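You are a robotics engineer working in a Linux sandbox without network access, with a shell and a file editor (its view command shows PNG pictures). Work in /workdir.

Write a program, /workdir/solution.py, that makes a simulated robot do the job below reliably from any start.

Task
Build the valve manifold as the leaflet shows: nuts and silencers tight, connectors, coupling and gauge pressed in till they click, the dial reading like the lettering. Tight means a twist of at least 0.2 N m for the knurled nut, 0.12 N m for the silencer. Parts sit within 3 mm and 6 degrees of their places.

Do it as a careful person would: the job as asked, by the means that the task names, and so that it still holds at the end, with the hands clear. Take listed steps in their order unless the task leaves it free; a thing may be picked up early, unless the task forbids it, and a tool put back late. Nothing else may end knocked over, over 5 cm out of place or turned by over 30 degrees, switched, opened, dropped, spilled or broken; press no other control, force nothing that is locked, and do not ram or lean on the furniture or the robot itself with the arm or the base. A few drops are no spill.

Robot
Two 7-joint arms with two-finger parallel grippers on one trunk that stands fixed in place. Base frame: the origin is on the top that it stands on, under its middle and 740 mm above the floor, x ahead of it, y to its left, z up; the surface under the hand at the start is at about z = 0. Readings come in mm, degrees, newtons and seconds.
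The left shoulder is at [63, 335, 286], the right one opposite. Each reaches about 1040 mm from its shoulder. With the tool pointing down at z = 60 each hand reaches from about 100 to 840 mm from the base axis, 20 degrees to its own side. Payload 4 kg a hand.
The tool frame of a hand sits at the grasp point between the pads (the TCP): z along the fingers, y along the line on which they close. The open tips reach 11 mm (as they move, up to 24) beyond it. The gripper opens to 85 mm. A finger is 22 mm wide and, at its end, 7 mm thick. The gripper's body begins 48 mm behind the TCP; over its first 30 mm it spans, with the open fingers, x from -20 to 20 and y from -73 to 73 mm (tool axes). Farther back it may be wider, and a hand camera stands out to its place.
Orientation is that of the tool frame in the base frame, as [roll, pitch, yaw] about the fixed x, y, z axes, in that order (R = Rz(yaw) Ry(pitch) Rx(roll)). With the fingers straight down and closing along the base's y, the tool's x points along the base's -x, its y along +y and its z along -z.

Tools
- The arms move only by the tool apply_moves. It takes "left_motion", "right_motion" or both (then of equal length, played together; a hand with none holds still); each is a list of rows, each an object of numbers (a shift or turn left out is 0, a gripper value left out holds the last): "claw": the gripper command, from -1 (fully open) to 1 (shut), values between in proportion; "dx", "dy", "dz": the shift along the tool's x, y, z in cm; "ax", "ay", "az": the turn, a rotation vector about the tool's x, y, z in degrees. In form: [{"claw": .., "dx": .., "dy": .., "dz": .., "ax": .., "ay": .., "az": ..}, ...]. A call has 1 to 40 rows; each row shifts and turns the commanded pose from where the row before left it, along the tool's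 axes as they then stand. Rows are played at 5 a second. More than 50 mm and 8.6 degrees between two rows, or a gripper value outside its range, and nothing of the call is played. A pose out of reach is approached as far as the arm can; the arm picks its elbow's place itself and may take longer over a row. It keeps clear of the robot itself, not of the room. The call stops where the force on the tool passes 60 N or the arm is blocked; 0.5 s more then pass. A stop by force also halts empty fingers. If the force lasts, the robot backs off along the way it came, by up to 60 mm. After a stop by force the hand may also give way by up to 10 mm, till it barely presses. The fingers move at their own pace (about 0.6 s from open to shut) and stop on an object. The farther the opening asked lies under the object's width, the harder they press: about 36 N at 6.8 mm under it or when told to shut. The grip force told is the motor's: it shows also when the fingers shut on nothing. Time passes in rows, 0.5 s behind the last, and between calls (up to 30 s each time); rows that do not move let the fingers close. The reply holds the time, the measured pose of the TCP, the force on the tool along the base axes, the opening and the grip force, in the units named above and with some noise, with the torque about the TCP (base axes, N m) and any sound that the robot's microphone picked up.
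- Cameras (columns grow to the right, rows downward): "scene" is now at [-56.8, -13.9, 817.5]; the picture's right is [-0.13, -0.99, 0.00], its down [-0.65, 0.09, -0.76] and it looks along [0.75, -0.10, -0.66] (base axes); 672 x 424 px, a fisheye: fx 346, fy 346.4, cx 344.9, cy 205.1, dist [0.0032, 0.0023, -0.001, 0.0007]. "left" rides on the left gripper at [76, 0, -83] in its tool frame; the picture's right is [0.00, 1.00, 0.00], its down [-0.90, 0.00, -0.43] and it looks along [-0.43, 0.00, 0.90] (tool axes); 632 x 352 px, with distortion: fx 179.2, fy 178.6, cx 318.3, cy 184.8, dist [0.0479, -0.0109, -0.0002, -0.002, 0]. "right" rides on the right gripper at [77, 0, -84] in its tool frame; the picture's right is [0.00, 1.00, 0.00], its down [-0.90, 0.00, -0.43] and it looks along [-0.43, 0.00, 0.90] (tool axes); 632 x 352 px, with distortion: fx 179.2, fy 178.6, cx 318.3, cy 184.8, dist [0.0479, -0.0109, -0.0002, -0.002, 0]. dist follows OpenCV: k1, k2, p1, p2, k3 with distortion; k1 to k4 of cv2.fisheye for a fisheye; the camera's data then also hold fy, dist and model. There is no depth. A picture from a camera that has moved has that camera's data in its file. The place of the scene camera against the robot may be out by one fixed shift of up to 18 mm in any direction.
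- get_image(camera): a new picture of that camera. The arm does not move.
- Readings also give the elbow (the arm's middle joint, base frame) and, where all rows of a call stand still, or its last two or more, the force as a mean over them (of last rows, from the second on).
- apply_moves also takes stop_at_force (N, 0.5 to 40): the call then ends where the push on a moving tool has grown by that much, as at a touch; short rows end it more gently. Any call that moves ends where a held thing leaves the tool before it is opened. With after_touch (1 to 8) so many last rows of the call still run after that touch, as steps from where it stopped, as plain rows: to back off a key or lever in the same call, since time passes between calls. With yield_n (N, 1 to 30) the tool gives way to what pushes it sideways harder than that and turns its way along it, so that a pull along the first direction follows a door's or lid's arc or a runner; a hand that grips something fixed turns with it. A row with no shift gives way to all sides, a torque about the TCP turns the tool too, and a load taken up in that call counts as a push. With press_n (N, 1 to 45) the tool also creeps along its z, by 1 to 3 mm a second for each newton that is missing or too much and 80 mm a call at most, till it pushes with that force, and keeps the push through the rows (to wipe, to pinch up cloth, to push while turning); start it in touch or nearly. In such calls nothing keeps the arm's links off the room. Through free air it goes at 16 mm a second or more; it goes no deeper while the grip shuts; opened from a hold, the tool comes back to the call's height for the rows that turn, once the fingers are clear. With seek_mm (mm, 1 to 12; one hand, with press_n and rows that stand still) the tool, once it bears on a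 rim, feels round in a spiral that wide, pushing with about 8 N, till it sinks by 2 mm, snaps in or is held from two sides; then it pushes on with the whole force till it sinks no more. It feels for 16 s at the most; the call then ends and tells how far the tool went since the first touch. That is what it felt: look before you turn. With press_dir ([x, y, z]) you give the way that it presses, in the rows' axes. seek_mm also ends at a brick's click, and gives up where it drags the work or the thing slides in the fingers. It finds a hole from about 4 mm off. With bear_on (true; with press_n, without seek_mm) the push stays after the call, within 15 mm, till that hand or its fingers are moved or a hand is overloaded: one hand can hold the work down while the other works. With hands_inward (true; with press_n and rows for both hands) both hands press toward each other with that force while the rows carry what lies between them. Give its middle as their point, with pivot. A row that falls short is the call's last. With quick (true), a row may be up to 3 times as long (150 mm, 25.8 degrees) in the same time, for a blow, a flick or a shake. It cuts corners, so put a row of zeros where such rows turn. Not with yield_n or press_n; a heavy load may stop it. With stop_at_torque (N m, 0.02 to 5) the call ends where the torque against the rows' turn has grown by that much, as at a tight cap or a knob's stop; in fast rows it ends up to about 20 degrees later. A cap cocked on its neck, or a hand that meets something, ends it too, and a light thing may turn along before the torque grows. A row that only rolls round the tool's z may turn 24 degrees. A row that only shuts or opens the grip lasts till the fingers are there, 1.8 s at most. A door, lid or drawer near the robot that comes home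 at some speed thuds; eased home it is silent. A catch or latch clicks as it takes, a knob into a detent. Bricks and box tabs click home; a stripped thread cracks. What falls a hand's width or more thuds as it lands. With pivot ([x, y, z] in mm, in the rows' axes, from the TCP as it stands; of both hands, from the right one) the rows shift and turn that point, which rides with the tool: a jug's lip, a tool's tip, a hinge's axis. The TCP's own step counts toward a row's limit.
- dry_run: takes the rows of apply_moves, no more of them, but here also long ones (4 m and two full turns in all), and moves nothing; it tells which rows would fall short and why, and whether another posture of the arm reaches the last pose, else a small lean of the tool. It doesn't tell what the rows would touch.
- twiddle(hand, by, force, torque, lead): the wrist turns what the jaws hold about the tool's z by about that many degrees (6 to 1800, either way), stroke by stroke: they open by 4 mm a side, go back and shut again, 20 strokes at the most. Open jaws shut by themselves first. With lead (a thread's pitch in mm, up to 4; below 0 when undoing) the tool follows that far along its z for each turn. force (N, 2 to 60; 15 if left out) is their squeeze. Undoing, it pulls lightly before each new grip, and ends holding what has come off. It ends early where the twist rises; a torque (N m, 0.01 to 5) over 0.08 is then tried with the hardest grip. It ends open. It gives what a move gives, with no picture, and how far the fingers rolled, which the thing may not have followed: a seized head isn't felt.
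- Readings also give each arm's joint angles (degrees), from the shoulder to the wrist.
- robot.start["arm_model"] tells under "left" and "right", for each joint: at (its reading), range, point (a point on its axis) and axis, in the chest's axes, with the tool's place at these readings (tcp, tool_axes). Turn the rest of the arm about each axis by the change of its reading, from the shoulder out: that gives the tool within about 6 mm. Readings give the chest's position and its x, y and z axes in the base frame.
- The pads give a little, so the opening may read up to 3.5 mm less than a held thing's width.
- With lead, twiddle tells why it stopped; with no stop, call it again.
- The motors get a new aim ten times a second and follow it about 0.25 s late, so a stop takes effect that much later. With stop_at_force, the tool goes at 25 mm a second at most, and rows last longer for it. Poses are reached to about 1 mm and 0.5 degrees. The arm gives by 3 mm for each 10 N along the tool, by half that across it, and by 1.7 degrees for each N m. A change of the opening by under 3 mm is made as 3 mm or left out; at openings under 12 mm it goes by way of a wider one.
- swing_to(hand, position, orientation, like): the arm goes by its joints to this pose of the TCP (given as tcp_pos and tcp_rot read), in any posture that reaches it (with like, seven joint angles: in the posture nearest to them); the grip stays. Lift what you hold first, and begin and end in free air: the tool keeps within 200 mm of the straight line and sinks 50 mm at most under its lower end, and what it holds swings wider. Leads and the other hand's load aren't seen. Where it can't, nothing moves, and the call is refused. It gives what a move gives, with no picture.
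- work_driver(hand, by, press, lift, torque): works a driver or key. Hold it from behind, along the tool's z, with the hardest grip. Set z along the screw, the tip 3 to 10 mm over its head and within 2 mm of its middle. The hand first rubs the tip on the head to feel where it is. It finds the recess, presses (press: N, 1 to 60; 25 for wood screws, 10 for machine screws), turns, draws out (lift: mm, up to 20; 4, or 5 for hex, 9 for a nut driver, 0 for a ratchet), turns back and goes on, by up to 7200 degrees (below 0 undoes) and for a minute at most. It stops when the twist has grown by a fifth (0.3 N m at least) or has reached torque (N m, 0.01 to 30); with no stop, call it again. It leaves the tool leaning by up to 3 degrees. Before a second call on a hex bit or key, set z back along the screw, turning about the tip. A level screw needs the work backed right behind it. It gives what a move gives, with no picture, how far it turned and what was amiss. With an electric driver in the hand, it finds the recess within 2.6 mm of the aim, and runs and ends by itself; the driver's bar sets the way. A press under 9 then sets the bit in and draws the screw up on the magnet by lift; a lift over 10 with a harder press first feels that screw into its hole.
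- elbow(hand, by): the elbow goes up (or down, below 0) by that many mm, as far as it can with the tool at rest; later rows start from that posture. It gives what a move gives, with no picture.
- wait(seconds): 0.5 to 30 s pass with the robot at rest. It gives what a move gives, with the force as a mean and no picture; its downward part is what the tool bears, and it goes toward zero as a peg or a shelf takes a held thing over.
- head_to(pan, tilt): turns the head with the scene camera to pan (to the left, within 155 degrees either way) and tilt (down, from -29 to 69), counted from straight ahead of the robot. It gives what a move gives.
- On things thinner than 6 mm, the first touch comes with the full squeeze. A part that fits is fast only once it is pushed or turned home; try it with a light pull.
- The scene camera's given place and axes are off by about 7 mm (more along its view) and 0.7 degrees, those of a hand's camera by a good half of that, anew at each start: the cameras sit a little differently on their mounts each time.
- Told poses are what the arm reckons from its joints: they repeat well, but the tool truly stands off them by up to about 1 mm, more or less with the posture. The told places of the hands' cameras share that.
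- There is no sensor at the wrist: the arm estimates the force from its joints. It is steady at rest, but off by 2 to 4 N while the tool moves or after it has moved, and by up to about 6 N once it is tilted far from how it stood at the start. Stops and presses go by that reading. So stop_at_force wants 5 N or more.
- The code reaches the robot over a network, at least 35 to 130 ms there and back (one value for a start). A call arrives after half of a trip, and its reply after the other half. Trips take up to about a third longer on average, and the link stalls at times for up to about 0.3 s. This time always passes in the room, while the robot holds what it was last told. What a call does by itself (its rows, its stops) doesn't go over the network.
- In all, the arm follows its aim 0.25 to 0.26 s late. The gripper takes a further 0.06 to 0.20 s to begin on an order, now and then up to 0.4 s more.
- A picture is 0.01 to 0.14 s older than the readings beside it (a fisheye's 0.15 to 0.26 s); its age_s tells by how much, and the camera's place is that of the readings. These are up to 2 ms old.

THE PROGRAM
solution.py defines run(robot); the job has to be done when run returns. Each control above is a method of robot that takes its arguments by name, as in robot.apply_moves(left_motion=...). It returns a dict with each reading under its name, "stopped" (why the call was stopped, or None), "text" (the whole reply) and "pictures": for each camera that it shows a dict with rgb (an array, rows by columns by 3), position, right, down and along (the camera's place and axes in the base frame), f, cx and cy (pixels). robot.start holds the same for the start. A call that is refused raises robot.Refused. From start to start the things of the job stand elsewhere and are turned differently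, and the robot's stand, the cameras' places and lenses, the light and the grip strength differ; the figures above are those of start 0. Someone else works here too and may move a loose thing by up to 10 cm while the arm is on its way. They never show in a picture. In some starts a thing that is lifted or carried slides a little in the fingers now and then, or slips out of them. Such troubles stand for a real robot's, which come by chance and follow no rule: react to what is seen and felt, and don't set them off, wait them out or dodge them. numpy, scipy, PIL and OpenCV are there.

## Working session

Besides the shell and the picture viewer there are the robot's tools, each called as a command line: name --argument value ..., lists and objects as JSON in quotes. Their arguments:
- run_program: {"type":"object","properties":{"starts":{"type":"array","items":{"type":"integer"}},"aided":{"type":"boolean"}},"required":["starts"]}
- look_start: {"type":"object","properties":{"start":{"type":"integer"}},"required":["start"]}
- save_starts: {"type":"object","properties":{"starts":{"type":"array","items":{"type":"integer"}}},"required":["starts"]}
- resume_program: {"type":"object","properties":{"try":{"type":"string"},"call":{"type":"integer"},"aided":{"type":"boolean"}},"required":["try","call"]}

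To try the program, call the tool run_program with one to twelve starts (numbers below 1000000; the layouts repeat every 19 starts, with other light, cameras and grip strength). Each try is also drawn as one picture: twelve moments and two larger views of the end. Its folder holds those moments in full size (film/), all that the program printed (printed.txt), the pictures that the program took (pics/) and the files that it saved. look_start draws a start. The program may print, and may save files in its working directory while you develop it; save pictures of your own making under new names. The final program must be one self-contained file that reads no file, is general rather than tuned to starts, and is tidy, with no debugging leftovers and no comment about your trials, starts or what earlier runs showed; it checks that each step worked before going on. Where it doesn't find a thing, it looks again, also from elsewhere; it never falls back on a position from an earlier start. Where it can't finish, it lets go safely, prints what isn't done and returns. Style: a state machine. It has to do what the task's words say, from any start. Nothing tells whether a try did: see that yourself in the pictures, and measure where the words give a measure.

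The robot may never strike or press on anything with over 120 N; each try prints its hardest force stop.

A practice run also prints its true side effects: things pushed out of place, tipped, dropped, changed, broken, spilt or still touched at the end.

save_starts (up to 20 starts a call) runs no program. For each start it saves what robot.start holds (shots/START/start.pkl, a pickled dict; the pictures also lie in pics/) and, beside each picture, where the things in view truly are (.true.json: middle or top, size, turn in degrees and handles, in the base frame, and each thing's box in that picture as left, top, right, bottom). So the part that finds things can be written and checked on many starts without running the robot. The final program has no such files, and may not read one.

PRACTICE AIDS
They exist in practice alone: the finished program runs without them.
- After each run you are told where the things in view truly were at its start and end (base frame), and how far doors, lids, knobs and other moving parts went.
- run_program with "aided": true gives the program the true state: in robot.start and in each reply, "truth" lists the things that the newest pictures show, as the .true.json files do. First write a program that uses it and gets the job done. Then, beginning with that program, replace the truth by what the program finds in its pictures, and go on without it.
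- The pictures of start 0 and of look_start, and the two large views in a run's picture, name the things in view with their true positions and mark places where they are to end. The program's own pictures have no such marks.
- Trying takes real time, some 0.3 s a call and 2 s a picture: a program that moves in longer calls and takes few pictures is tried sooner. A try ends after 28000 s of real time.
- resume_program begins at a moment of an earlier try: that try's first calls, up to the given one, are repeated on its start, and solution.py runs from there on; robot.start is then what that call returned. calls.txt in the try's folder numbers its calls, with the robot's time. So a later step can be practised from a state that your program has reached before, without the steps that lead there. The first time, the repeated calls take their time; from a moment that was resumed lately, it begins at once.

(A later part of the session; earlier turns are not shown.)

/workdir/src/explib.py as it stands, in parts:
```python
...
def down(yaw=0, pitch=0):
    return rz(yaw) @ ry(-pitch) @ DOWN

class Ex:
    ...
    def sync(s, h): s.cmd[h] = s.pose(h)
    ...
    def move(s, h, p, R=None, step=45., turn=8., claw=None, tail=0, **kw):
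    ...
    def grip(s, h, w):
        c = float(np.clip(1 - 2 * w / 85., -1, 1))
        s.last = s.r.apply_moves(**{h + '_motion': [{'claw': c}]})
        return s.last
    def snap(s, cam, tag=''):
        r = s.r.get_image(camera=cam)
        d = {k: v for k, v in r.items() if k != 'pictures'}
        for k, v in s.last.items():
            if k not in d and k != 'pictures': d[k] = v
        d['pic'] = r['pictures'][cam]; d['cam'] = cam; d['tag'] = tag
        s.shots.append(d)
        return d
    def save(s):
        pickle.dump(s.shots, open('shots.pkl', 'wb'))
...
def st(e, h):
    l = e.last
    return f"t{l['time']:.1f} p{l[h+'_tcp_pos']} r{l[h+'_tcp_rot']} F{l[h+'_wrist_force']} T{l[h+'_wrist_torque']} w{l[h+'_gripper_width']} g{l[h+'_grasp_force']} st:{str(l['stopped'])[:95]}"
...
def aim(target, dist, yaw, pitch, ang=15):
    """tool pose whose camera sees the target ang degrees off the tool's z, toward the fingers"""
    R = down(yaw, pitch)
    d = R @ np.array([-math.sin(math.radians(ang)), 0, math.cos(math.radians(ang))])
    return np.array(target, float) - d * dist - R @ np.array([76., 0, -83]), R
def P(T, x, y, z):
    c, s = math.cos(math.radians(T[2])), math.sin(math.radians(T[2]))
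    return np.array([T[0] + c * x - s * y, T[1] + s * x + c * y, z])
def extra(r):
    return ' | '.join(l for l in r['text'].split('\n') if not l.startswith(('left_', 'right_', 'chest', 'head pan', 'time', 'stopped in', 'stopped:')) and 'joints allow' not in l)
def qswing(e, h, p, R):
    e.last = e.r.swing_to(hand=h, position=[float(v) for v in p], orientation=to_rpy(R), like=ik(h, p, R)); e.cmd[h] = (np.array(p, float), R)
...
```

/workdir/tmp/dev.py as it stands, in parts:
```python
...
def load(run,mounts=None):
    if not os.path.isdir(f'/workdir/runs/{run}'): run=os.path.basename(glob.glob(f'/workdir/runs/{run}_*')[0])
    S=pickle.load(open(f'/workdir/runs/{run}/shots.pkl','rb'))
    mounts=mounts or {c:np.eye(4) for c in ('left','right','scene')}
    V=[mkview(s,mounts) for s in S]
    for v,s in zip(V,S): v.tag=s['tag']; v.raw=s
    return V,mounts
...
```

View /workdir/start0/pics/000_scene.png

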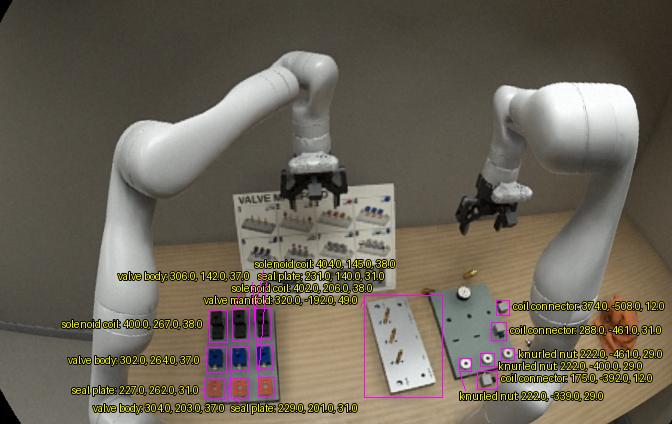

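```bash
cd /workdir; cat src/e3.py; cat src/e2.py; cat tmp/showshots.py; ls runs/005_start16 runs/005_start16/pics | head -60; cat runs/005_start16/calls.txt | cut -c1-150 | head -60
```

```text
def run(robot):
    e = Ex(robot)
    PL = {'left': (234.97, 35.74, -106.61), 'right': (236.42, 35.99, -106.51)}
    B = (297, -324, -86); B = tuple(P(B, 0.5, 41.8, 0)[:2]) + (-86,)
    qswing(e, 'left', [350, 400, 280], down(-40))
    h = 'right'
    c = np.array([300, -60, 230.])
    qswing(e, h, c, down(90))
    p, R = aim(c + [0, 0, 50], 230, -90, 75, 0); qswing(e, 'left', p, R)
    for w in (85, 45, 20):
        e.grip(h, w); print(w, st(e, h)); e.move(h, c, tail=1); e.snap('left', f'front {w}'); e.snap(h, f'own {w}')
    qswing(e, h, c, down(180)); e.move(h, c, tail=1); e.snap('left', 'side')
    qswing(e, h, c, down(-90)); e.move(h, c, tail=1); e.snap('left', 'back')
    qswing(e, 'left', [350, 400, 280], down(-40))
    # silencer
    pick(e, h, P(B, 0, 33, 22 + 2 + 24), down(184), 22)
    show(e, h, 'silencer')
    p = P(PL[h], 111, 30, 26 + 2 + 24); R = down(163.5)
    qswing(e, h, p + [0, 0, 110], R); e.move(h, p + [0, 0, 16], tail=1); e.snap(h, 'over vent'); print(st(e, h))
    e.move(h, p + [0, 0, -1], step=3, stop_at_force=8); print('touch', st(e, h), extra(e.last)); e.sync(h)
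    call(e, h, 'press', [{'dx': 0.}] * 5, press_n=8); e.snap(h, 'pressed')
    for k in range(3):
        e.last = robot.twiddle(hand=h, by=1080, force=15, torque=0.2, lead=1.3); print('twiddle', st(e, h), extra(e.last), e.last[h + '_joint angles']); e.sync(h)
        e.snap(h, 'twiddled')
    e.move(h, e.cmd[h][0] + [0, 0, 120], tail=1); e.snap(h, 'after')
    qswing(e, h, [350, -400, 280], down(40))
    e.save()

def run(robot):
    e = Ex(robot)
    t0 = time.time()
    h = 'left'
    r = robot.dry_run(left_motion=[{'dx': 25., 'dz': 20.}, {'az': 200.}]); print('DRY', {k: v for k, v in r.items()})
    r = robot.dry_run(left_motion=[{'dx': 5., 'dz': 5.}]); print('DRY', {k: v for k, v in r.items()})
    e.move('right', [400, -350, 300], tail=1)
    swing(e, h, [300, 100, 250], down(0)); print(e.last['text'])
    for d in ([0.3, 0, 0], [0.3, 0, 0], [0.3, 0, 0], [-1, 0, 0], [0, 0.5, 0], [0, 0.5, 0], [0, -2, 0], [0, 0, 0.5], [0, 0, 0.5], [0, 0, -2], [0, 0, 0], [0, 0, 0], [20, 0, 0], [0, 0, 0], [-20, 0, 0], [0, 0, 0], [0, 0, -50], [0, 0, 0], [0, 0, 50]):
        e.move(h, e.cmd[h][0] + d); print(d, np.round(e.cmd[h][0], 1), st(e, h), e.last[h + '_joint angles'])
    print('time', time.time() - t0)
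    c = np.array([235, 35, 22.])
    for h, yaws in (('left', (-17, 40, 100, 160, -75, -130)), ('right', (-17, -75, -130, 40, 100, 160))):
        for k, yaw in enumerate(yaws):
            p, R = aim(c, 200, yaw, 0, 12)
            if k == 0 or k == 3 + (h == 'left'): swing(e, h, p + [0, 0, 80], R)
            e.move(h, p, R, tail=2); e.snap(h, f'plate {yaw}'); print(yaw, st(e, h), e.last[h + '_joint angles'])
            if k in (0, 2):
                p, R = aim(c, 290, yaw, 15, 15)
                e.move(h, p, R, tail=2); e.snap(h, f'plate {yaw} tilt'); print(yaw, st(e, h), e.last[h + '_joint angles'])
        e.move(h, e.cmd[h][0] + [0, 0, 100])
        swing(e, h, [400, 400 if h == 'left' else -400, 300], down(0))
    print('time', time.time() - t0)
    h = 'left'
    for k, (c, yaw, pitch, dist) in enumerate((([306, 339, 40], -18, 0, 165), ([390, 310, 40], -18, 0, 150), ([350, 300, 40], 72, 0, 150), ([350, 300, 40], 72, 25, 160), ([330, 340, 40], 162, 0, 150), ([330, 340, 40], 162, 30, 160), ([350, 300, 40], -108, 25, 160))):
        p, R = aim(c, dist, yaw, pitch, 20)
        if k in (0, 6):
            e.move(h, e.cmd[h][0] * [1, 1, 0] + [0, 0, 250]); swing(e, h, p + [0, 0, 120], R)
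        e.move(h, p, R, tail=2); e.snap(h, f'A {yaw}'); print(yaw, st(e, h), e.last[h + '_joint angles'])
    e.move(h, e.cmd[h][0] + [0, 0, 150])
    h = 'right'
    for k, (c, yaw, pitch, dist) in enumerate((([300, -324, 40], 4, 0, 160), ([400, -310, 40], 4, 0, 160), ([350, -320, 40], 94, 0, 160), ([350, -320, 40], 94, 30, 160), ([300, -324, 40], 175, 0, 160), ([350, -324, 40], 175, 30, 160), ([350, -320, 40], -86, 25, 160))):
        p, R = aim(c, dist, yaw, pitch, 20)
        if k in (0, 6):
            e.move(h, e.cmd[h][0] * [1, 1, 0] + [0, 0, 250]); swing(e, h, p + [0, 0, 120], R)
        e.move(h, p, R, tail=2); e.snap(h, f'B {yaw}'); print(yaw, st(e, h), e.last[h + '_joint angles'])
    e.move(h, e.cmd[h][0] + [0, 0, 150])
    swing(e, h, [250, -100, 250], down(150, 20)); e.snap(h, 'mast')
    swing(e, h, [350, -100, 300], down(150, 50)); e.snap(h, 'mast')
    e.snap('left', 'other'); e.snap('scene')
    print('time', time.time() - t0)
    e.save()
import sys,pickle,cv2,numpy as np
# showshots.py run out cols scale idx... [flip]
run,out,cols,sc=sys.argv[1],sys.argv[2],int(sys.argv[3]),float(sys.argv[4])
S=pickle.load(open(f'runs/{run}/shots.pkl','rb'))
args=sys.argv[5:]
flip='flip' in args
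crop=[a for a in args if a.startswith('crop=')]
idx=[]
for a in args:
    if a=='flip' or a.startswith('crop='): continue
    if '-' in a: b,c=a.split('-'); idx+=list(range(int(b),int(c)+1))
    else: idx.append(int(a))
ims=[]
for i in idx:
    im=S[i]['pic']['rgb'][:,:,::-1]
    if crop:
        x0,y0,x1,y1=map(int,crop[0][5:].split(',')); im=im[y0:y1,x0:x1]
    if flip: im=im[::-1,::-1]
    im=cv2.resize(np.ascontiguousarray(im),None,fx=sc,fy=sc,interpolation=cv2.INTER_CUBIC)
    cv2.putText(im,f"{i} {S[i]['tag']}",(4,16),0,0.55,(0,255,255),1); ims.append(im)
h=max(i.shape[0] for i in ims); w=max(i.shape[1] for i in ims)
rows=(len(ims)+cols-1)//cols
M=np.zeros((rows*h,cols*w,3),np.uint8)
for k,i in enumerate(ims):
    r,c=divmod(k,cols); M[r*h:r*h+i.shape[0],c*w:c*w+i.shape[1]]=i
cv2.imwrite(out,M)
runs/005_start16:
calls.txt
film
film.png
pics
printed.txt
shots.pkl
solution.py

runs/005_start16/pics:
000_left.json
000_left.png
000_right.json
000_right.png
000_scene.json
000_scene.png
009_left.json
009_left.png
010_right.json
010_right.png
013_left.json
013_left.png
014_right.json
014_right.png
018_left.json
018_left.png
019_right.json
019_right.png
023_left.json
023_left.png
027_left.json
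027_left.png
041_right.json
041_right.png
045_left.json
045_left.png
048_left.json
048_left.png
053_right.json
053_right.png
057_right.json
057_right.png
060_right.json
060_right.png
062_right.json
062_right.png
064_right.json
064_right.png
066_right.json
066_right.png
1 14.4 s swing_to
2 29.3 s swing_to
3 34.3 s swing_to
4 35.1 s apply_moves
5 36.1 s apply_moves
6 36.1 s get_image
7 36.2 s get_image
8 37.4 s apply_moves
9 38.4 s apply_moves
10 38.5 s get_image
11 38.6 s get_image
12 39.6 s apply_moves
13 40.6 s apply_moves
14 40.7 s get_image
15 40.8 s get_image
16 46.1 s swing_to
17 47.1 s apply_moves
18 47.1 s get_image
19 52.4 s swing_to
20 53.4 s apply_moves
21 53.5 s get_image
22 58.5 s swing_to
23 61.3 s swing_to
24 62.3 s apply_moves
25 63.3 s apply_moves
26 64.7 s apply_moves
27 65.8 s apply_moves
28 67.0 s apply_moves
29 68.2 s apply_moves
30 72.0 s swing_to
31 73.0 s apply_moves
32 73.1 s get_image
33 78.3 s swing_to
34 79.3 s apply_moves
35 79.3 s get_image
36 82.0 s swing_to
37 83.0 s apply_moves
38 83.0 s get_image
39 88.2 s swing_to
40 89.8 s swing_to
41 91.2 s apply_moves
42 91.3 s get_image
43 92.8 s apply_moves
44 94.4 s apply_moves
45 94.5 s get_image
46 138.4 s twiddle
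47 138.5 s get_image
48 141.2 s twiddle
49 141.3 s get_image
50 143.4 s twiddle
51 143.5 s get_image
52 144.9 s apply_moves
53 144.9 s get_image
54 149.9 s swing_to
```

```bash
cd /workdir; cat runs/005_start16/printed.txt | cut -c1-420; python tmp/showshots.py 006_start16 tmp/m.png 4 1.6 0 1 5 9 12 15 17 18 crop=220,120,420,300 2>&1 | tail -1; python -c "
import pickle;S=pickle.load(open('runs/006_start16/shots.pkl','rb'));print([s['tag'] for s in S])"
```

```text
85 t35.1 p[300.0, -59.9, 230.3] r[-180.0, -0.2, -89.7] F[-0.5, -0.3, -0.5] T[0.16, -0.07, -0.02] w85.1 g0.0 st:None
45 t37.4 p[300.0, -59.9, 230.3] r[-180.0, -0.2, -90.2] F[-0.2, -0.5, -0.3] T[0.19, -0.01, 0.0] w45.1 g0.1 st:None
20 t39.6 p[300.0, -59.9, 230.2] r[-180.0, -0.2, -90.2] F[-0.1, -0.5, -0.3] T[0.2, 0.0, 0.0] w20.0 g0.0 st:None
pick open 42.0 t65.8 p[371.3, -319.3, 48.1] r[180.0, -0.1, 4.1] F[-0.7, 1.1, -0.2] T[-0.08, -0.15, 0.0] w22.9 g38.0 st:None right joints allow a turn about the tool's z of: [250.0, -250.0]
t91.2 p[233.6, -79.8, 67.9] r[179.9, 0.0, -16.3] F[-0.9, 0.1, -0.6] T[-0.13, -0.16, -0.07] w22.9 g37.6 st:None
  stopped stopped in row 5 (right hand): the force on the tool changed by as much as was asked; the commanded pose now lies on the row's line, as far along as the tool got err [ 0.2 -0.6  8.7]
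touch t92.8 p[233.8, -79.6, 59.7] r[-179.9, 0.1, -16.3] F[-0.6, -0.2, -2.1] T[0.05, -0.18, -0.08] w22.9 g38.4 st:stopped in row 5 (right hand): the force on the tool changed by as much as was asked; the commanded pose now lies on the row's line, as far along as the tool got right joints allow a turn about the tool's z of: [170.0, -320.0] | stopped in row 5 (right hand): the force on the tool changed by as much as was
press t94.4 p[233.8, -79.5, 59.7] r[-180.0, 0.1, -16.3] F[-1.6, -3.7, 8.8] T[0.0, -0.17, -0.05] w22.9 g37.5 st:None right joints allow a turn about the tool's z of: [170.0, -320.0]
twiddle t138.4 p[233.2, -80.3, 98.7] r[-179.9, -0.4, 13.8] F[0.0, -1.7, -1.3] T[0.07, -0.25, -0.14] w85.1 g0.0 st:the force on the tool changed by as much as was asked; the commanded pose is now the measured one stopped: the force on the tool changed by as much as was asked; the commanded pose is now the measured one | fingers rolled: 150.0 | strokes: 2 [51.0, 20.4, -5.2, 129.7, 4.0, 29.7, -45.6]
twiddle t141.2 p[232.7, -80.0, 98.7] r[-179.9, -0.4, 14.0] F[-1.0, -1.2, -0.3] T[0.31, -0.1, -0.01] w0.0 g30.3 st:the jaws are shut, and hold nothing fingers rolled: 0.0 | strokes: 0 | stopped: the jaws are shut, and hold nothing [51.1, 20.4, -5.2, 129.7, 4.0, 29.6, -45.6]
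twiddle t143.4 p[232.7, -80.0, 98.7] r[-179.9, -0.4, 14.0] F[-1.0, -1.3, -0.4] T[0.31, -0.1, -0.01] w0.0 g30.5 st:the jaws are shut, and hold nothing fingers rolled: 0.0 | strokes: 0 | stopped: the jaws are shut, and hold nothing [51.1, 20.4, -5.2, 129.7, 4.0, 29.6, -45.6]
IndexError: list index out of range
['turn 0', 'turn 4', 'turn 5', 'turn 6', 'turn 8', 'turn 9', 'turn 10', 'turn 12', 'turn 13', 'turn 14', 'turn 15', 'turn 17', 'turn 20', 'turn 21', 'after']
```

```bash
cd /workdir; python tmp/showshots.py 006_start16 tmp/m.png 3 2.2 0 1 5 10 13 14 crop=200,140,440,330; cat runs/005_start16/calls.txt | sed -n 44,50p
```

```text
44 94.4 s apply_moves
45 94.5 s get_image
46 138.4 s twiddle
47 138.5 s get_image
48 141.2 s twiddle
49 141.3 s get_image
50 143.4 s twiddle
```

View /workdir/tmp/m.png

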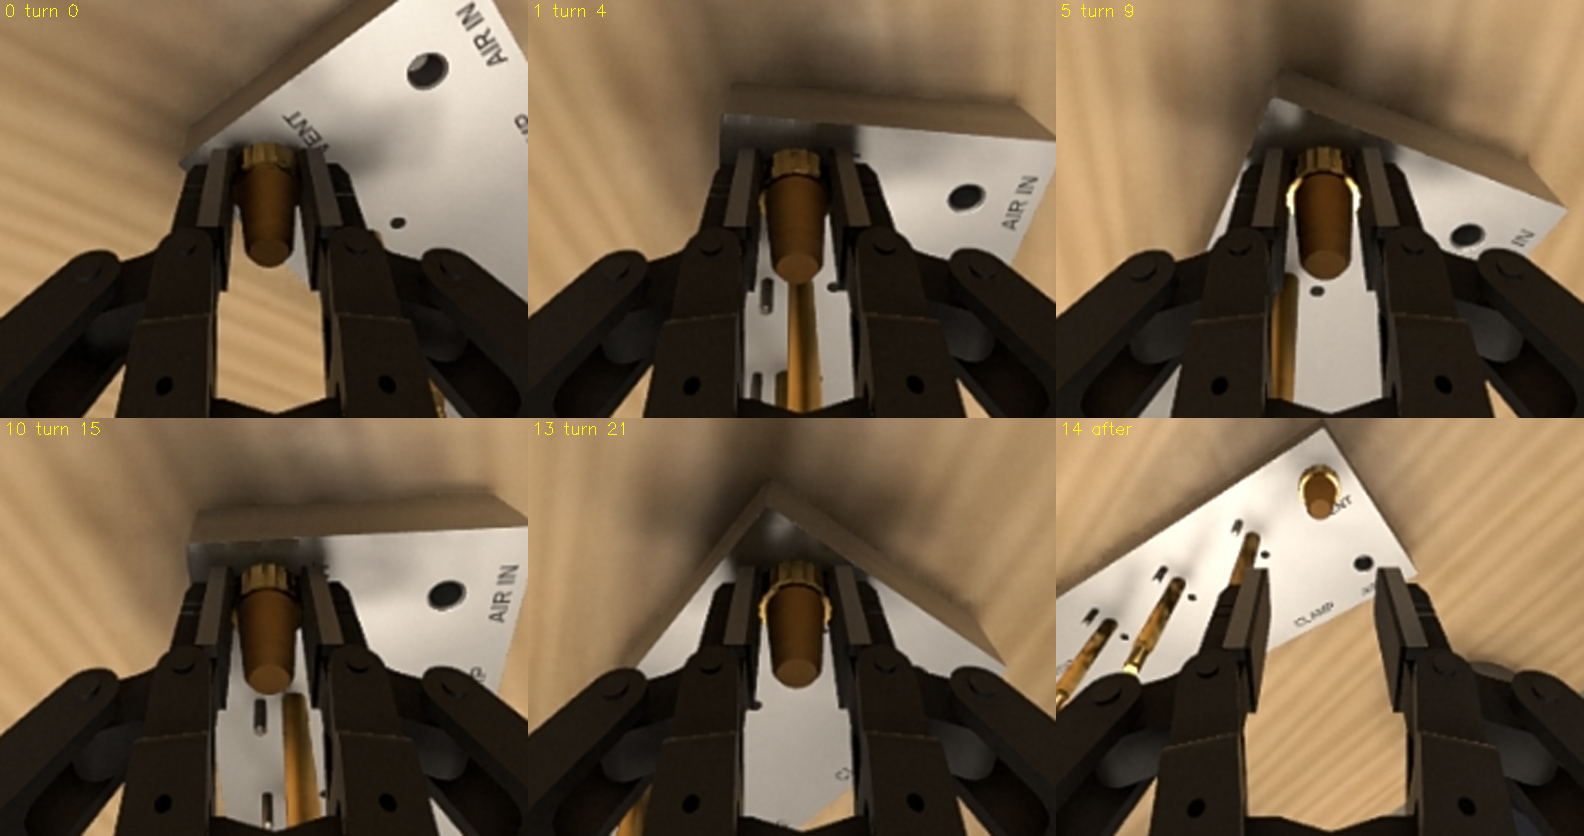

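```bash
cd /workdir; cat > src/e5.py <<'EOF'

def run(robot):
    e = Ex(robot); h = 'right'
    PL = {'left': (234.97, 35.74, -106.61), 'right': (236.42, 35.99, -106.51)}
    p = P(PL[h], 111, 30, 26 + 2 + 24); y0 = 163.5 + 8.6 - 90 + 45
    e.move(h, p + [0, 0, 60]); R = down(y0)
    q, Q = aim(p + [0, 0, -15], 190, -125, 60, 0); qswing(e, 'left', q, Q)
    e.move(h, p + [0, 0, 60], R); e.move(h, p + [0, 0, 16], tail=1); print(st(e, h)); e.snap('left', 'above')
    e.move(h, p + [0, 0, -1], step=3, stop_at_force=8); print('touch', st(e, h)); e.sync(h)
    e.snap('left', 'touch')
    for k in range(30):
        e.last = robot.twiddle(hand=h, by=90, force=15, lead=1.3, torque=0.15)
        l = e.last
        print(k, st(e, h), l['fingers rolled'], l['strokes'], extra(l)[-150:] if l['stopped'] else '')
        yaw = (e.last[h + '_tcp_rot'][2] + 180); back = (y0 - yaw + 180) % 360 - 180; n = max(1, int(abs(back) / 23) + 1)
        if k % 3 == 0 or l['stopped']: e.snap('left', f'turn {k}')
        if l[h + '_gripper_width'] > 60: break
        e.last = robot.apply_moves(right_motion=[{'az': -back / n}] * n)
    e.grip(h, 35); e.sync(h)
    e.move(h, e.cmd[h][0] + [0, 0, 100], tail=1); e.snap('left', 'after')
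    e.save()
EOF
cat src/explib.py src/e5.py > solution.py
```

```text
(no output)
```

resume_program --try "005_start16" --call 40

```text
start 16: the program ran to its end; ended at 425 s after 90 calls; force stops 0; side effects: none; picture: runs/007_start16/film.png
truly, at the start (base frame, mm): valve manifold middle [235.0, 35.0, 49.0], turned -107.0 degrees; seal plate middle [253.0, 420.0, 31.0], turned -108.0 degrees; valve body middle [325.0, 397.0, 37.0], turned -108.0 degrees; solenoid coil middle [418.0, 368.0, 38.0], turned -108.0 degrees; seal plate middle [235.0, 362.0, 31.0], turned -108.0 degrees; valve body middle [306.0, 339.0, 37.0], turned -108.0 degrees; solenoid coil middle [400.0, 310.0, 38.0], turned -108.0 degrees; seal plate middle [216.0, 304.0, 31.0], turned -108.0 degrees; valve body middle [288.0, 281.0, 37.0], turned -108.0 degrees; solenoid coil middle [381.0, 252.0, 38.0], turned -108.0 degrees; knurled nut middle [227.0, -267.0, 29.0], turned -176.0 degrees; coil connector middle [293.0, -263.0, 31.0], turned -86.0 degrees; knurled nut middle [231.0, -328.0, 29.0], turned -176.0 degrees; coil connector middle [297.0, -324.0, 31.0], turned -86.0 degrees; knurled nut middle [235.0, -389.0, 29.0], turned -176.0 degrees; coil connector middle [301.0, -384.0, 31.0], turned -86.0 degrees
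truly, at the end (base frame, mm): valve manifold middle [235.0, 35.0, 49.0], turned -107.0 degrees; seal plate middle [253.0, 420.0, 31.0], turned -108.0 degrees; valve body middle [325.0, 397.0, 37.0], turned -108.0 degrees; solenoid coil middle [418.0, 368.0, 38.0], turned -108.0 degrees; seal plate middle [235.0, 362.0, 31.0], turned -108.0 degrees; valve body middle [306.0, 339.0, 37.0], turned -108.0 degrees; solenoid coil middle [400.0, 310.0, 38.0], turned -108.0 degrees; seal plate middle [216.0, 304.0, 31.0], turned -108.0 degrees; valve body middle [288.0, 281.0, 37.0], turned -108.0 degrees; solenoid coil middle [381.0, 252.0, 38.0], turned -108.0 degrees; knurled nut middle [227.0, -267.0, 29.0], turned -176.0 degrees; coil connector middle [293.0, -263.0, 31.0], turned -86.0 degrees; knurled nut middle [231.0, -328.0, 29.0], turned -176.0 degrees; coil connector middle [297.0, -324.0, 31.0], turned -86.0 degrees; knurled nut middle [235.0, -389.0, 29.0], turned -176.0 degrees; coil connector middle [301.0, -384.0, 31.0], turned -86.0 degrees
w34.3 g0.0 st:the twist at the wrist rose to the torque asked for 1.0 2 fingers rolled: 1.0 | strokes: 2
18 t289.5 p[232.5, -78.7, 54.9] r[-179.9, 0.1, -54.4] F[-0.5, -2.1, 0.0] T[0.31, -0.01, 0.17] w34.3 g0.0 st:the twist at the wrist rose to the torque asked for 2.0 2 fingers rolled: 2.0 | strokes: 2
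19 t301.5 p[232.3, -78.5, 54.9] r[-179.8, 0.2, -54.7] F[-0.9, -0.6, -0.6] T[0.13, -0.17, -0.03] w34.3 g0.2 st:the twist at the wrist rose to the torque asked for 2.0 2 fingers rolled: 2.0 | strokes: 2
20 t313.5 p[232.1, -78.3, 54.9] r[-179.8, 0.2, -54.9] F[-0.9, -1.8, -0.8] T[0.23, -0.12, -0.16] w34.3 g0.0 st:the twist at the wrist rose to the torque asked for 2.0 2 fingers rolled: 2.0 | strokes: 2
21 t325.5 p[232.1, -78.0, 55.1] r[-179.7, 0.3, -54.7] F[-0.6, -0.7, -0.6] T[0.21, -0.05, -0.1] w34.3 g0.0 st:the twist at the wrist rose to the torque asked for 1.0 2 fingers rolled: 1.0 | strokes: 2
22 t337.8 p[232.0, -77.9, 55.0] r[-179.7, 0.3, -55.2] F[-1.5, -0.5, 0.1] T[0.0, -0.24, 0.07] w34.3 g0.1 st:the twist at the wrist rose to the torque asked for 2.0 2 fingers rolled: 2.0 | strokes: 2
23 t349.8 p[231.8, -77.7, 55.0] r[-179.7, 0.4, -54.3] F[-0.8, -0.4, 0.2] T[0.07, -0.18, 0.06] w34.3 g0.1 st:the twist at the wrist rose to the torque asked for 2.0 2 fingers rolled: 2.0 | strokes: 2
24 t361.8 p[231.7, -77.5, 54.9] r[-179.7, 0.4, -54.9] F[-0.4, -1.4, -0.9] T[0.28, -0.19, -0.07] w34.3 g0.0 st:the twist at the wrist rose to the torque asked for 2.0 2 fingers rolled: 2.0 | strokes: 2
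25 t373.8 p[231.6, -77.3, 54.8] r[-179.7, 0.4, -54.6] F[-0.6, -1.6, -0.8] T[0.36, -0.2, 0.08] w34.3 g0.1 st:the twist at the wrist rose to the torque asked for 2.0 2 fingers rolled: 2.0 | strokes: 2
26 t385.8 p[231.5, -77.1, 54.8] r[-179.6, 0.5, -54.7] F[-1.6, -0.6, 0.0] T[0.1, -0.36, -0.04] w34.3 g0.1 st:the twist at the wrist rose to the torque asked for 2.0 2 fingers rolled: 2.0 | strokes: 2
27 t397.8 p[231.3, -77.0, 54.8] r[-179.6, 0.5, -54.0] F[-1.5, -0.2, 0.5] T[0.15, -0.28, -0.17] w34.3 g0.0 st:the twist at the wrist rose to the torque asked for 2.0 2 fingers rolled: 2.0 | strokes: 2
28 t409.8 p[231.1, -76.8, 54.7] r[-179.6, 0.5, -54.8] F[-0.6, -0.3, 0.4] T[0.02, -0.03, 0.08] w34.3 g0.0 st:the twist at the wrist rose to the torque asked for 1.0 2 fingers rolled: 1.0 | strokes: 2
29 t421.8 p[230.8, -76.4, 54.7] r[-179.6, 0.6, -54.5] F[-1.6, -0.5, 0.4] T[0.08, -0.34, 0.06] w34.3 g0.0 st:the twist at the wrist rose to the torque asked for 2.0 2 fingers rolled: 2.0 | strokes: 2
```

```bash
cd /workdir; head -24 runs/007_start16/printed.txt | cut -c1-230; python -c "
import pickle;S=pickle.load(open('runs/007_start16/shots.pkl','rb'));print([s['tag'] for s in S])"; python tmp/showshots.py 007_start16 tmp/m.png 4 3 0 1 2 3 4 5 6 7 8 9 -1 crop=250,200,390,300 2>&1 | tail -1
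```

```text
t99.3 p[233.2, -78.8, 68.1] r[180.0, 0.2, -53.0] F[-2.4, -0.3, -0.1] T[0.15, -0.4, -0.17] w22.9 g38.1 st:None
  stopped stopped in row 5 (right hand): the force on the tool changed by as much as was asked; the commanded pose now lies on the row's line, as far along as the tool got err [-0.1 -0.7  8.4]
touch t101.0 p[233.5, -79.7, 59.4] r[180.0, 0.2, -53.0] F[-0.8, -1.0, 1.5] T[0.27, -0.23, -0.05] w22.9 g37.9 st:stopped in row 5 (right hand): the force on the tool changed by as much as was asked; the comma
0 t108.3 p[232.6, -79.5, 59.2] r[179.8, 0.1, -143.0] F[-0.3, 0.3, 0.3] T[-0.09, -0.12, 0.08] w34.3 g0.0 st:None 90.0 2 
1 t117.6 p[232.4, -79.6, 59.1] r[179.9, 0.1, -143.0] F[-0.3, -0.5, -0.6] T[0.18, -0.06, -0.11] w34.3 g0.2 st:None 90.0 2 
2 t126.5 p[232.4, -79.2, 59.0] r[180.0, 0.3, -142.8] F[-0.6, 0.9, -0.3] T[0.03, -0.24, 0.01] w34.3 g0.1 st:None 90.0 2 
3 t135.7 p[232.4, -78.5, 58.0] r[179.9, 0.2, -143.0] F[-0.6, -0.7, 0.2] T[0.16, -0.03, 0.06] w34.3 g0.1 st:None 90.0 2 
4 t145.0 p[233.3, -79.0, 58.2] r[179.8, 0.1, -142.9] F[-1.1, -0.5, -0.9] T[0.02, -0.32, 0.06] w34.3 g0.1 st:None 90.0 2 
5 t154.3 p[232.9, -79.4, 58.0] r[179.9, 0.3, -142.8] F[-0.2, -0.9, 0.4] T[0.26, -0.17, -0.06] w34.3 g0.0 st:None 90.0 2 
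6 t163.5 p[232.8, -79.0, 57.6] r[179.9, 0.2, -143.0] F[-0.3, -0.4, -0.2] T[0.2, -0.08, -0.03] w34.3 g0.0 st:None 90.0 2 
7 t172.8 p[232.8, -79.3, 56.9] r[179.9, 0.2, -142.9] F[-0.8, -0.7, 0.9] T[0.07, -0.12, 0.04] w34.3 g0.0 st:None 90.0 2 
8 t182.0 p[233.3, -78.7, 56.9] r[180.0, 0.2, -142.8] F[-1.7, -0.5, 0.0] T[0.21, -0.19, -0.1] w34.3 g0.1 st:None 90.0 2 
9 t191.2 p[232.9, -79.0, 56.5] r[179.9, 0.2, -143.1] F[-1.7, -0.3, -0.6] T[0.12, -0.22, 0.09] w34.3 g0.1 st:None 90.0 2 
10 t200.4 p[233.1, -79.2, 56.5] r[179.7, 0.1, -143.0] F[-0.2, -0.6, -0.7] T[0.13, -0.12, 0.02] w34.3 g0.0 st:None 90.0 2 
11 t209.8 p[232.8, -79.2, 55.9] r[179.8, 0.3, -142.9] F[-0.9, -1.1, -0.8] T[0.14, -0.26, 0.01] w34.3 g0.0 st:None 90.0 2 
12 t219.0 p[232.8, -79.3, 55.9] r[179.9, 0.2, -142.6] F[-0.9, -0.5, -0.7] T[0.03, -0.27, -0.09] w34.3 g0.0 st:None 90.0 2 
13 t228.2 p[233.0, -79.1, 55.5] r[179.8, 0.3, -143.2] F[-1.4, -0.5, 0.5] T[0.1, -0.28, 0.04] w34.3 g0.1 st:None 90.0 2 
14 t237.5 p[231.9, -79.3, 55.0] r[179.8, 0.2, -142.6] F[0.3, -1.2, 0.1] T[0.17, -0.02, 0.01] w34.3 g0.0 st:None 90.0 2 
15 t252.8 p[233.4, -79.0, 54.9] r[179.8, 0.3, -131.4] F[-2.4, -0.4, 1.3] T[0.09, -0.38, 0.06] w34.3 g0.1 st:the twist at the wrist rose to the torque asked for 63.0 3 fingers rolled: 63.0 | strokes: 3
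16 t265.5 p[233.1, -79.2, 55.0] r[-179.9, 0.1, -54.0] F[-0.6, -0.6, -0.1] T[0.18, -0.08, 0.0] w34.3 g0.1 st:the twist at the wrist rose to the torque asked for 0.0 2 fingers rolled: 0.0 | strokes: 2
17 t277.5 p[232.9, -79.0, 55.0] r[-179.9, 0.1, -53.7] F[0.5, -1.7, 0.0] T[0.43, 0.12, -0.03] w34.3 g0.0 st:the twist at the wrist rose to the torque asked for 1.0 2 fingers rolled: 1.0 | strokes: 2
18 t289.5 p[232.5, -78.7, 54.9] r[-179.9, 0.1, -54.4] F[-0.5, -2.1, 0.0] T[0.31, -0.01, 0.17] w34.3 g0.0 st:the twist at the wrist rose to the torque asked for 2.0 2 fingers rolled: 2.0 | strokes: 2
19 t301.5 p[232.3, -78.5, 54.9] r[-179.8, 0.2, -54.7] F[-0.9, -0.6, -0.6] T[0.13, -0.17, -0.03] w34.3 g0.2 st:the twist at the wrist rose to the torque asked for 2.0 2 fingers rolled: 2.0 | strokes: 2
20 t313.5 p[232.1, -78.3, 54.9] r[-179.8, 0.2, -54.9] F[-0.9, -1.8, -0.8] T[0.23, -0.12, -0.16] w34.3 g0.0 st:the twist at the wrist rose to the torque asked for 2.0 2 fingers rolled: 2.0 | strokes: 2
['above', 'touch', 'turn 0', 'turn 3', 'turn 6', 'turn 9', 'turn 12', 'turn 15', 'turn 16', 'turn 17', 'turn 18', 'turn 19', 'turn 20', 'turn 21', 'turn 22', 'turn 23', 'turn 24', 'turn 25', 'turn 26', 'turn 27', 'turn 28', 'turn 29', 'after']
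ValueError: invalid literal for int() with base 10: ''
```

```bash
cd /workdir; python tmp/showshots.py 007_start16 tmp/m.png 4 3.2 0 1 2 3 4 5 6 7 8 12 21 22 crop=255,205,385,305 2>&1 | tail -1
```

```text
(no output)
```

View /workdir/tmp/m.png

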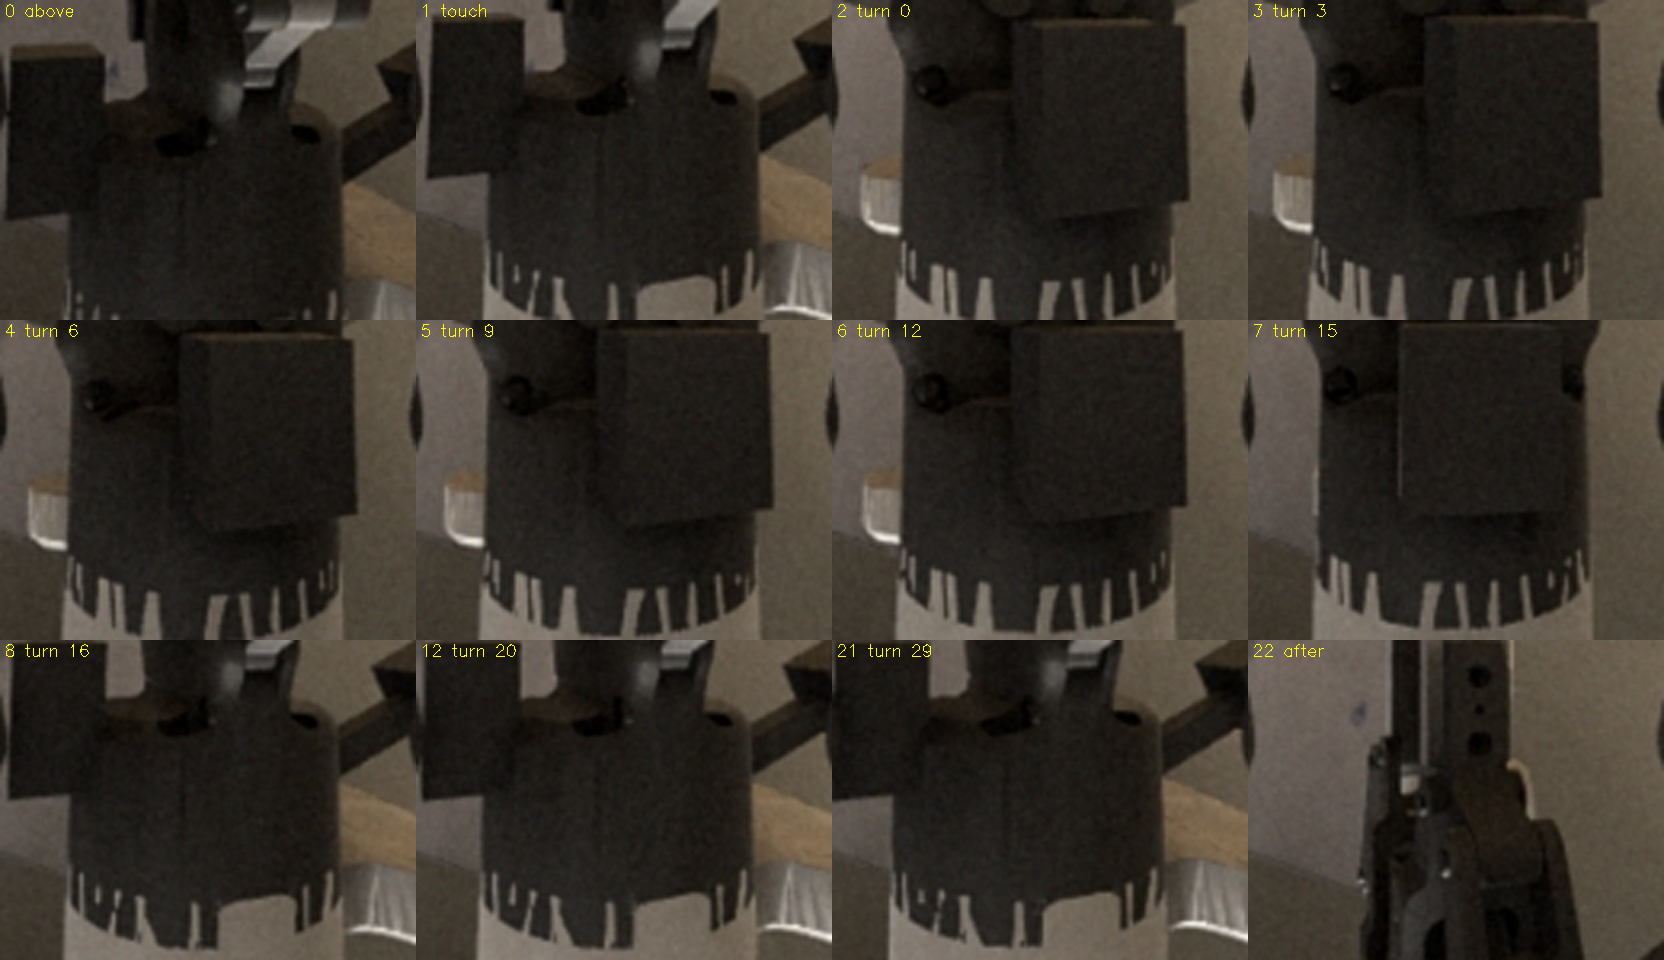

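```bash
cd /workdir; python tmp/showshots.py 007_start16 tmp/m.png 4 3.8 0 1 2 3 4 5 6 7 8 12 21 22 crop=265,60,375,145 flip 2>&1 | tail -1
```

```text
(no output)
```

View /workdir/tmp/m.png

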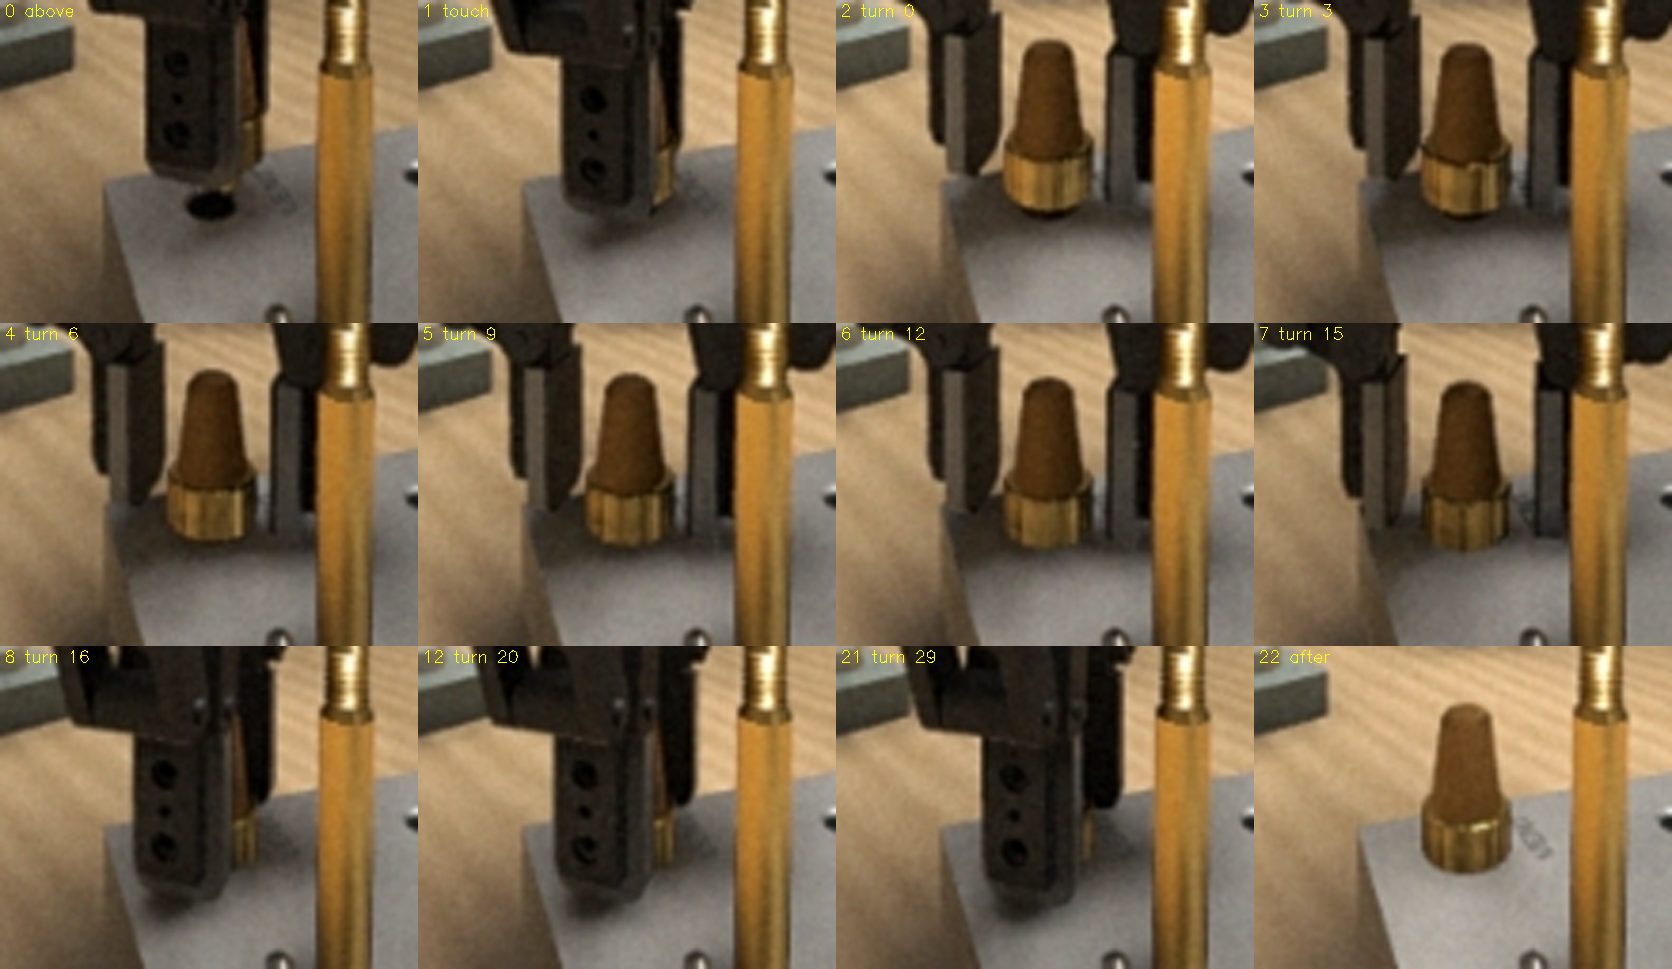

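```bash
cd /workdir; ls -la --time-style=full-iso runs/007_start16 | cut -c30-; ls -la --time-style=full-iso runs/007_start16/pics | cut -c30- | sed -n '4p;10p;12p;20p;$p'; ls -la --time-style=full-iso src/e5.py; cat shots/16/pics/*scene*.true.json | head -c 600
```

```text
4096 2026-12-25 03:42:59.556092120 +0000 .
4096 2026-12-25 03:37:25.876076168 +0000 ..
2740 1970-01-01 00:00:00.000000000 +0000 calls.txt
4096 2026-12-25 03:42:59.544092119 +0000 film
1983 1970-01-01 00:00:00.000000000 +0000 film.png
4096 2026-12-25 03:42:40.255214636 +0000 pics
5317 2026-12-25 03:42:36.587156740 +0000 printed.txt
8062 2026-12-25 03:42:40.268091197 +0000 shots.pkl
7743 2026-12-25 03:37:25.882081225 +0000 solution.py
78 1970-01-01 00:00:00.000000000 +0000 059_left.json
78 1970-01-01 00:00:00.000000000 +0000 074_left.json
78 1970-01-01 00:00:00.000000000 +0000 084_left.json
78 1970-01-01 00:00:00.000000000 +0000 114_left.json
65 1970-01-01 00:00:00.000000000 +0000 164_left.png
-rw-r--r-- 1 agent agent 1193 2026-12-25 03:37:15.564075675 +0000 src/e5.py
{"time_s": 0.0, "things": [{"name": "valve manifold", "centre": [235.0, 35.0, 49.0], "size": [260.0, 110.0, 97.0], "yaw": -107.0, "tilt": 0, "foot_top_z": [0.0, 97.0], "box": [236, 283, 352, 340]}, {"name": "seal plate", "centre": [253.0, 420.0, 31.0], "size": [32.0, 42.0, 4.0], "yaw": -108.0, "tilt": 0, "foot_top_z": [29.0, 33.0], "box": [138, 311, 156, 331]}, {"name": "valve body", "centre": [325.0, 397.0, 37.0], "size": [32.0, 52.0, 29.0], "yaw": -108.0, "tilt": 0, "foot_top_z": [22.0, 51.0], "box": [147, 282, 166, 305]}, {"name": "solenoid coil", "centre": [418.0, 368.0, 38.0], "size": [30
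```

```bash
cd /workdir; cat tmp/c3.py; python tmp/showshots.py 004_start16 tmp/m.png 2 2.2 17 19 21 22 crop=130,10,510,250 flip; python tmp/showshots.py 004_start16 tmp/m2.png 2 2.2 24 26 28 29 crop=130,10,510,250 flip
```

```text
exec(open('/workdir/tmp/dev.py').read())
V,M=load('004',pickle.load(open('tmp/m004.pkl','rb')))
A=flat_pose(306,339,-108)@shift(1.5,24); B=flat_pose(297,-324,-86)@shift(2,40)
VA=[V[i] for i in (16,17,22)]; VB=V[23:30]
def seal(d): return Shape([block((-d['w'],d['w']),(d['y0'],d['y1']),(0,4),'red',corner=3)],[spot(0,0,4,d['d']),spot(0,d['ya'],4,d['da']),spot(0,d['yb'],4,d['db'])],spacing=1.5)
sS,pS,_=fitdims(seal,dict(w=16,y0=-21,y1=21,d=11,ya=13,da=6,yb=-13,db=6),[A@shift(x,-98.5,29) for x in(-61,0,61)],VA,its=12,reach=(4,3,2,1.5))
FR=turn(0,90)
def body(d): return Shape([block((-d['w'],d['w']),(d['y0'],d['y1']),(0,d['h']),'blue',corner=1.5),turned([(d['h'],2),(d['hp'],2)],'steel',shift(0,d['yp'])),turned([(0,d['r']),(d['l'],d['r'])],'brass',shift(0,d['y0'],d['zc'])@FR)],[spot(0,0,d['h'],d['d'])],spacing=1.5)
sB,pB,_=fitdims(body,dict(w=16,y0=-21,y1=21,h=22,hp=29,yp=12,r=5,l=10,zc=11,d=12),[A@shift(x,-18.5,22) for x in(-61,0,61)],VA,its=12,reach=(4,3,2,1.5),sigma=(3,3,.3,2,2,2))
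def coil(d): return Shape([block((-d['w'],d['w']),(d['y0'],d['y1']),(0,d['h']),'black',corner=3),block((-d['w2'],d['w2']),(d['y2'],d['y0']),(0,d['h2']),'black',corner=1.5)],[spot(0,0,d['h'],d['d'])]+[spot(s*d['px'],d['py'],d['h2'],d['pd']) for s in (-1,1)],spacing=1.5)
sC,pC,_=fitdims(coil,dict(w=15,y0=-19,y1=21,h=32,w2=14,y2=-49,h2=12,d=11,px=6,py=-35,pd=5),[A@shift(x,89.5,22) for x in(-61,0,61)],VA,its=12,reach=(5,4,3,2,1.5),sigma=(3,3,.3,2,2,2))
PA=[(sS,p) for p in pS]+[(sB,p) for p in pB]+[(sC,p) for p in pC]
def tray(d): return Shape([block((-d['w'],d['w']),(-d['l'],d['l']),(0,d['h']),'tray',corner=3)],spacing=4)
sT,pT,_=fitdims(tray,dict(w=88,l=128,h=22),[A],VA,PA,its=12,reach=(6,4,3,2,1.5),sigma=(3,3,.3,1,1,2))
for s,p in PA: print(desc(inverse(pT[0])@p))
def nut(d): return Shape([turned([(0,d['r']),(d['h'],d['r'])],'steel')],[spot(0,0,d['h'],d['d'])],spacing=1.5)
sN,pN,_=fitdims(nut,dict(r=12.5,h=11,d=8),[B@shift(x,-105.5,22) for x in(-61,0,61)],VB,its=12,reach=(4,3,2,1.5),sigma=(3,3,.3,2,2,2))
def conn(d): return Shape([block((-d['w'],d['w']),(-d['l'],d['l']),(0,d['h']),'grey',corner=2,bevel=.8),turned([(0,d['r0']),(d['l0'],d['r0'])],'black',shift(0,-d['l'],d['zc'])@FR),turned([(d['l0'],d['r']),(d['l1'],d['r'])],'black',shift(0,-d['l'],d['zc'])@FR),turned([(d['h'],3),(d['h']+1,3)],'amber',shift(0,d['ly']))],spacing=1.5)
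sK,pK,_=fitdims(conn,dict(w=12,l=12,h=26,r0=6,l0=4,r=7,l1=12,zc=13,ly=0),[B@shift(x,-32.5,22) for x in(-61,0,61)],VB,its=12,reach=(5,4,3,2,1.5),sigma=(3,3,.3,2,2,2))
def sil(d): return Shape([turned([(0,d['r']),(d['h'],d['r'])],'brass'),turned([(d['h'],d['r1']),(d['h2'],d['r2'])],'bronze')],spacing=1.5)
sL,pL,_=fitdims(sil,dict(r=11.3,h=10,r1=9,r2=6,h2=34),[B@shift(0,32,22)],VB,its=12,reach=(5,4,3,2,1.5),sigma=(3,3,.3,2,2,2))
def cpl(d): return Shape([turned([(0,d['r']),(d['h'],d['r'])],'black'),turned([(d['h'],d['r1']),(d['h2'],d['r1'])],'blue')],[spot(0,0,d['h2'],d['d'])],spacing=1.5)
sP,pP,_=fitdims(cpl,dict(r=9,h=20,r1=8.5,h2=26,d=8),[B@shift(58,32,22)],VB,its=12,reach=(5,4,3,2,1.5),sigma=(3,3,.3,2,2,2))
def gau(d): return Shape([turned([(d['h0'],d['r']),(d['h'],d['r'])],'black')],[spot(0,0,d['h'],d['d'])],spacing=1.5)
sG,pG,_=fitdims(gau,dict(r=20,h0=0,h=20,d=36),[B@shift(0,98,22)],VB,its=12,reach=(6,5,4,3,2,1.5),sigma=(3,3,.3,2,2,2),prior=4)
PB=[(sN,p) for p in pN]+[(sK,p) for p in pK]+[(sL,pL[0]),(sP,pP[0]),(sG,pG[0])]
def trayb(d): return Shape([block((-d['w'],d['w']),(-d['l'],d['l']),(0,d['h']),'tray',corner=3)],[spot(d['x'],d['y'],d['h'],d['d'])],spacing=4)
sU,pU,_=fitdims(trayb,dict(w=88,l=128,h=22,x=-61,y=32,d=13),[B],VB,PB,its=12,reach=(6,4,3,2,1.5),sigma=(3,3,.3,1,1,2))
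for s,p in PB: print(desc(inverse(pU[0])@p))
tile([overlay(V[i],P,980,'auto',gain=1.5,pad=8) for i,P in ((17,PA),(22,PA),(26,PB),(29,PB))],2)
```

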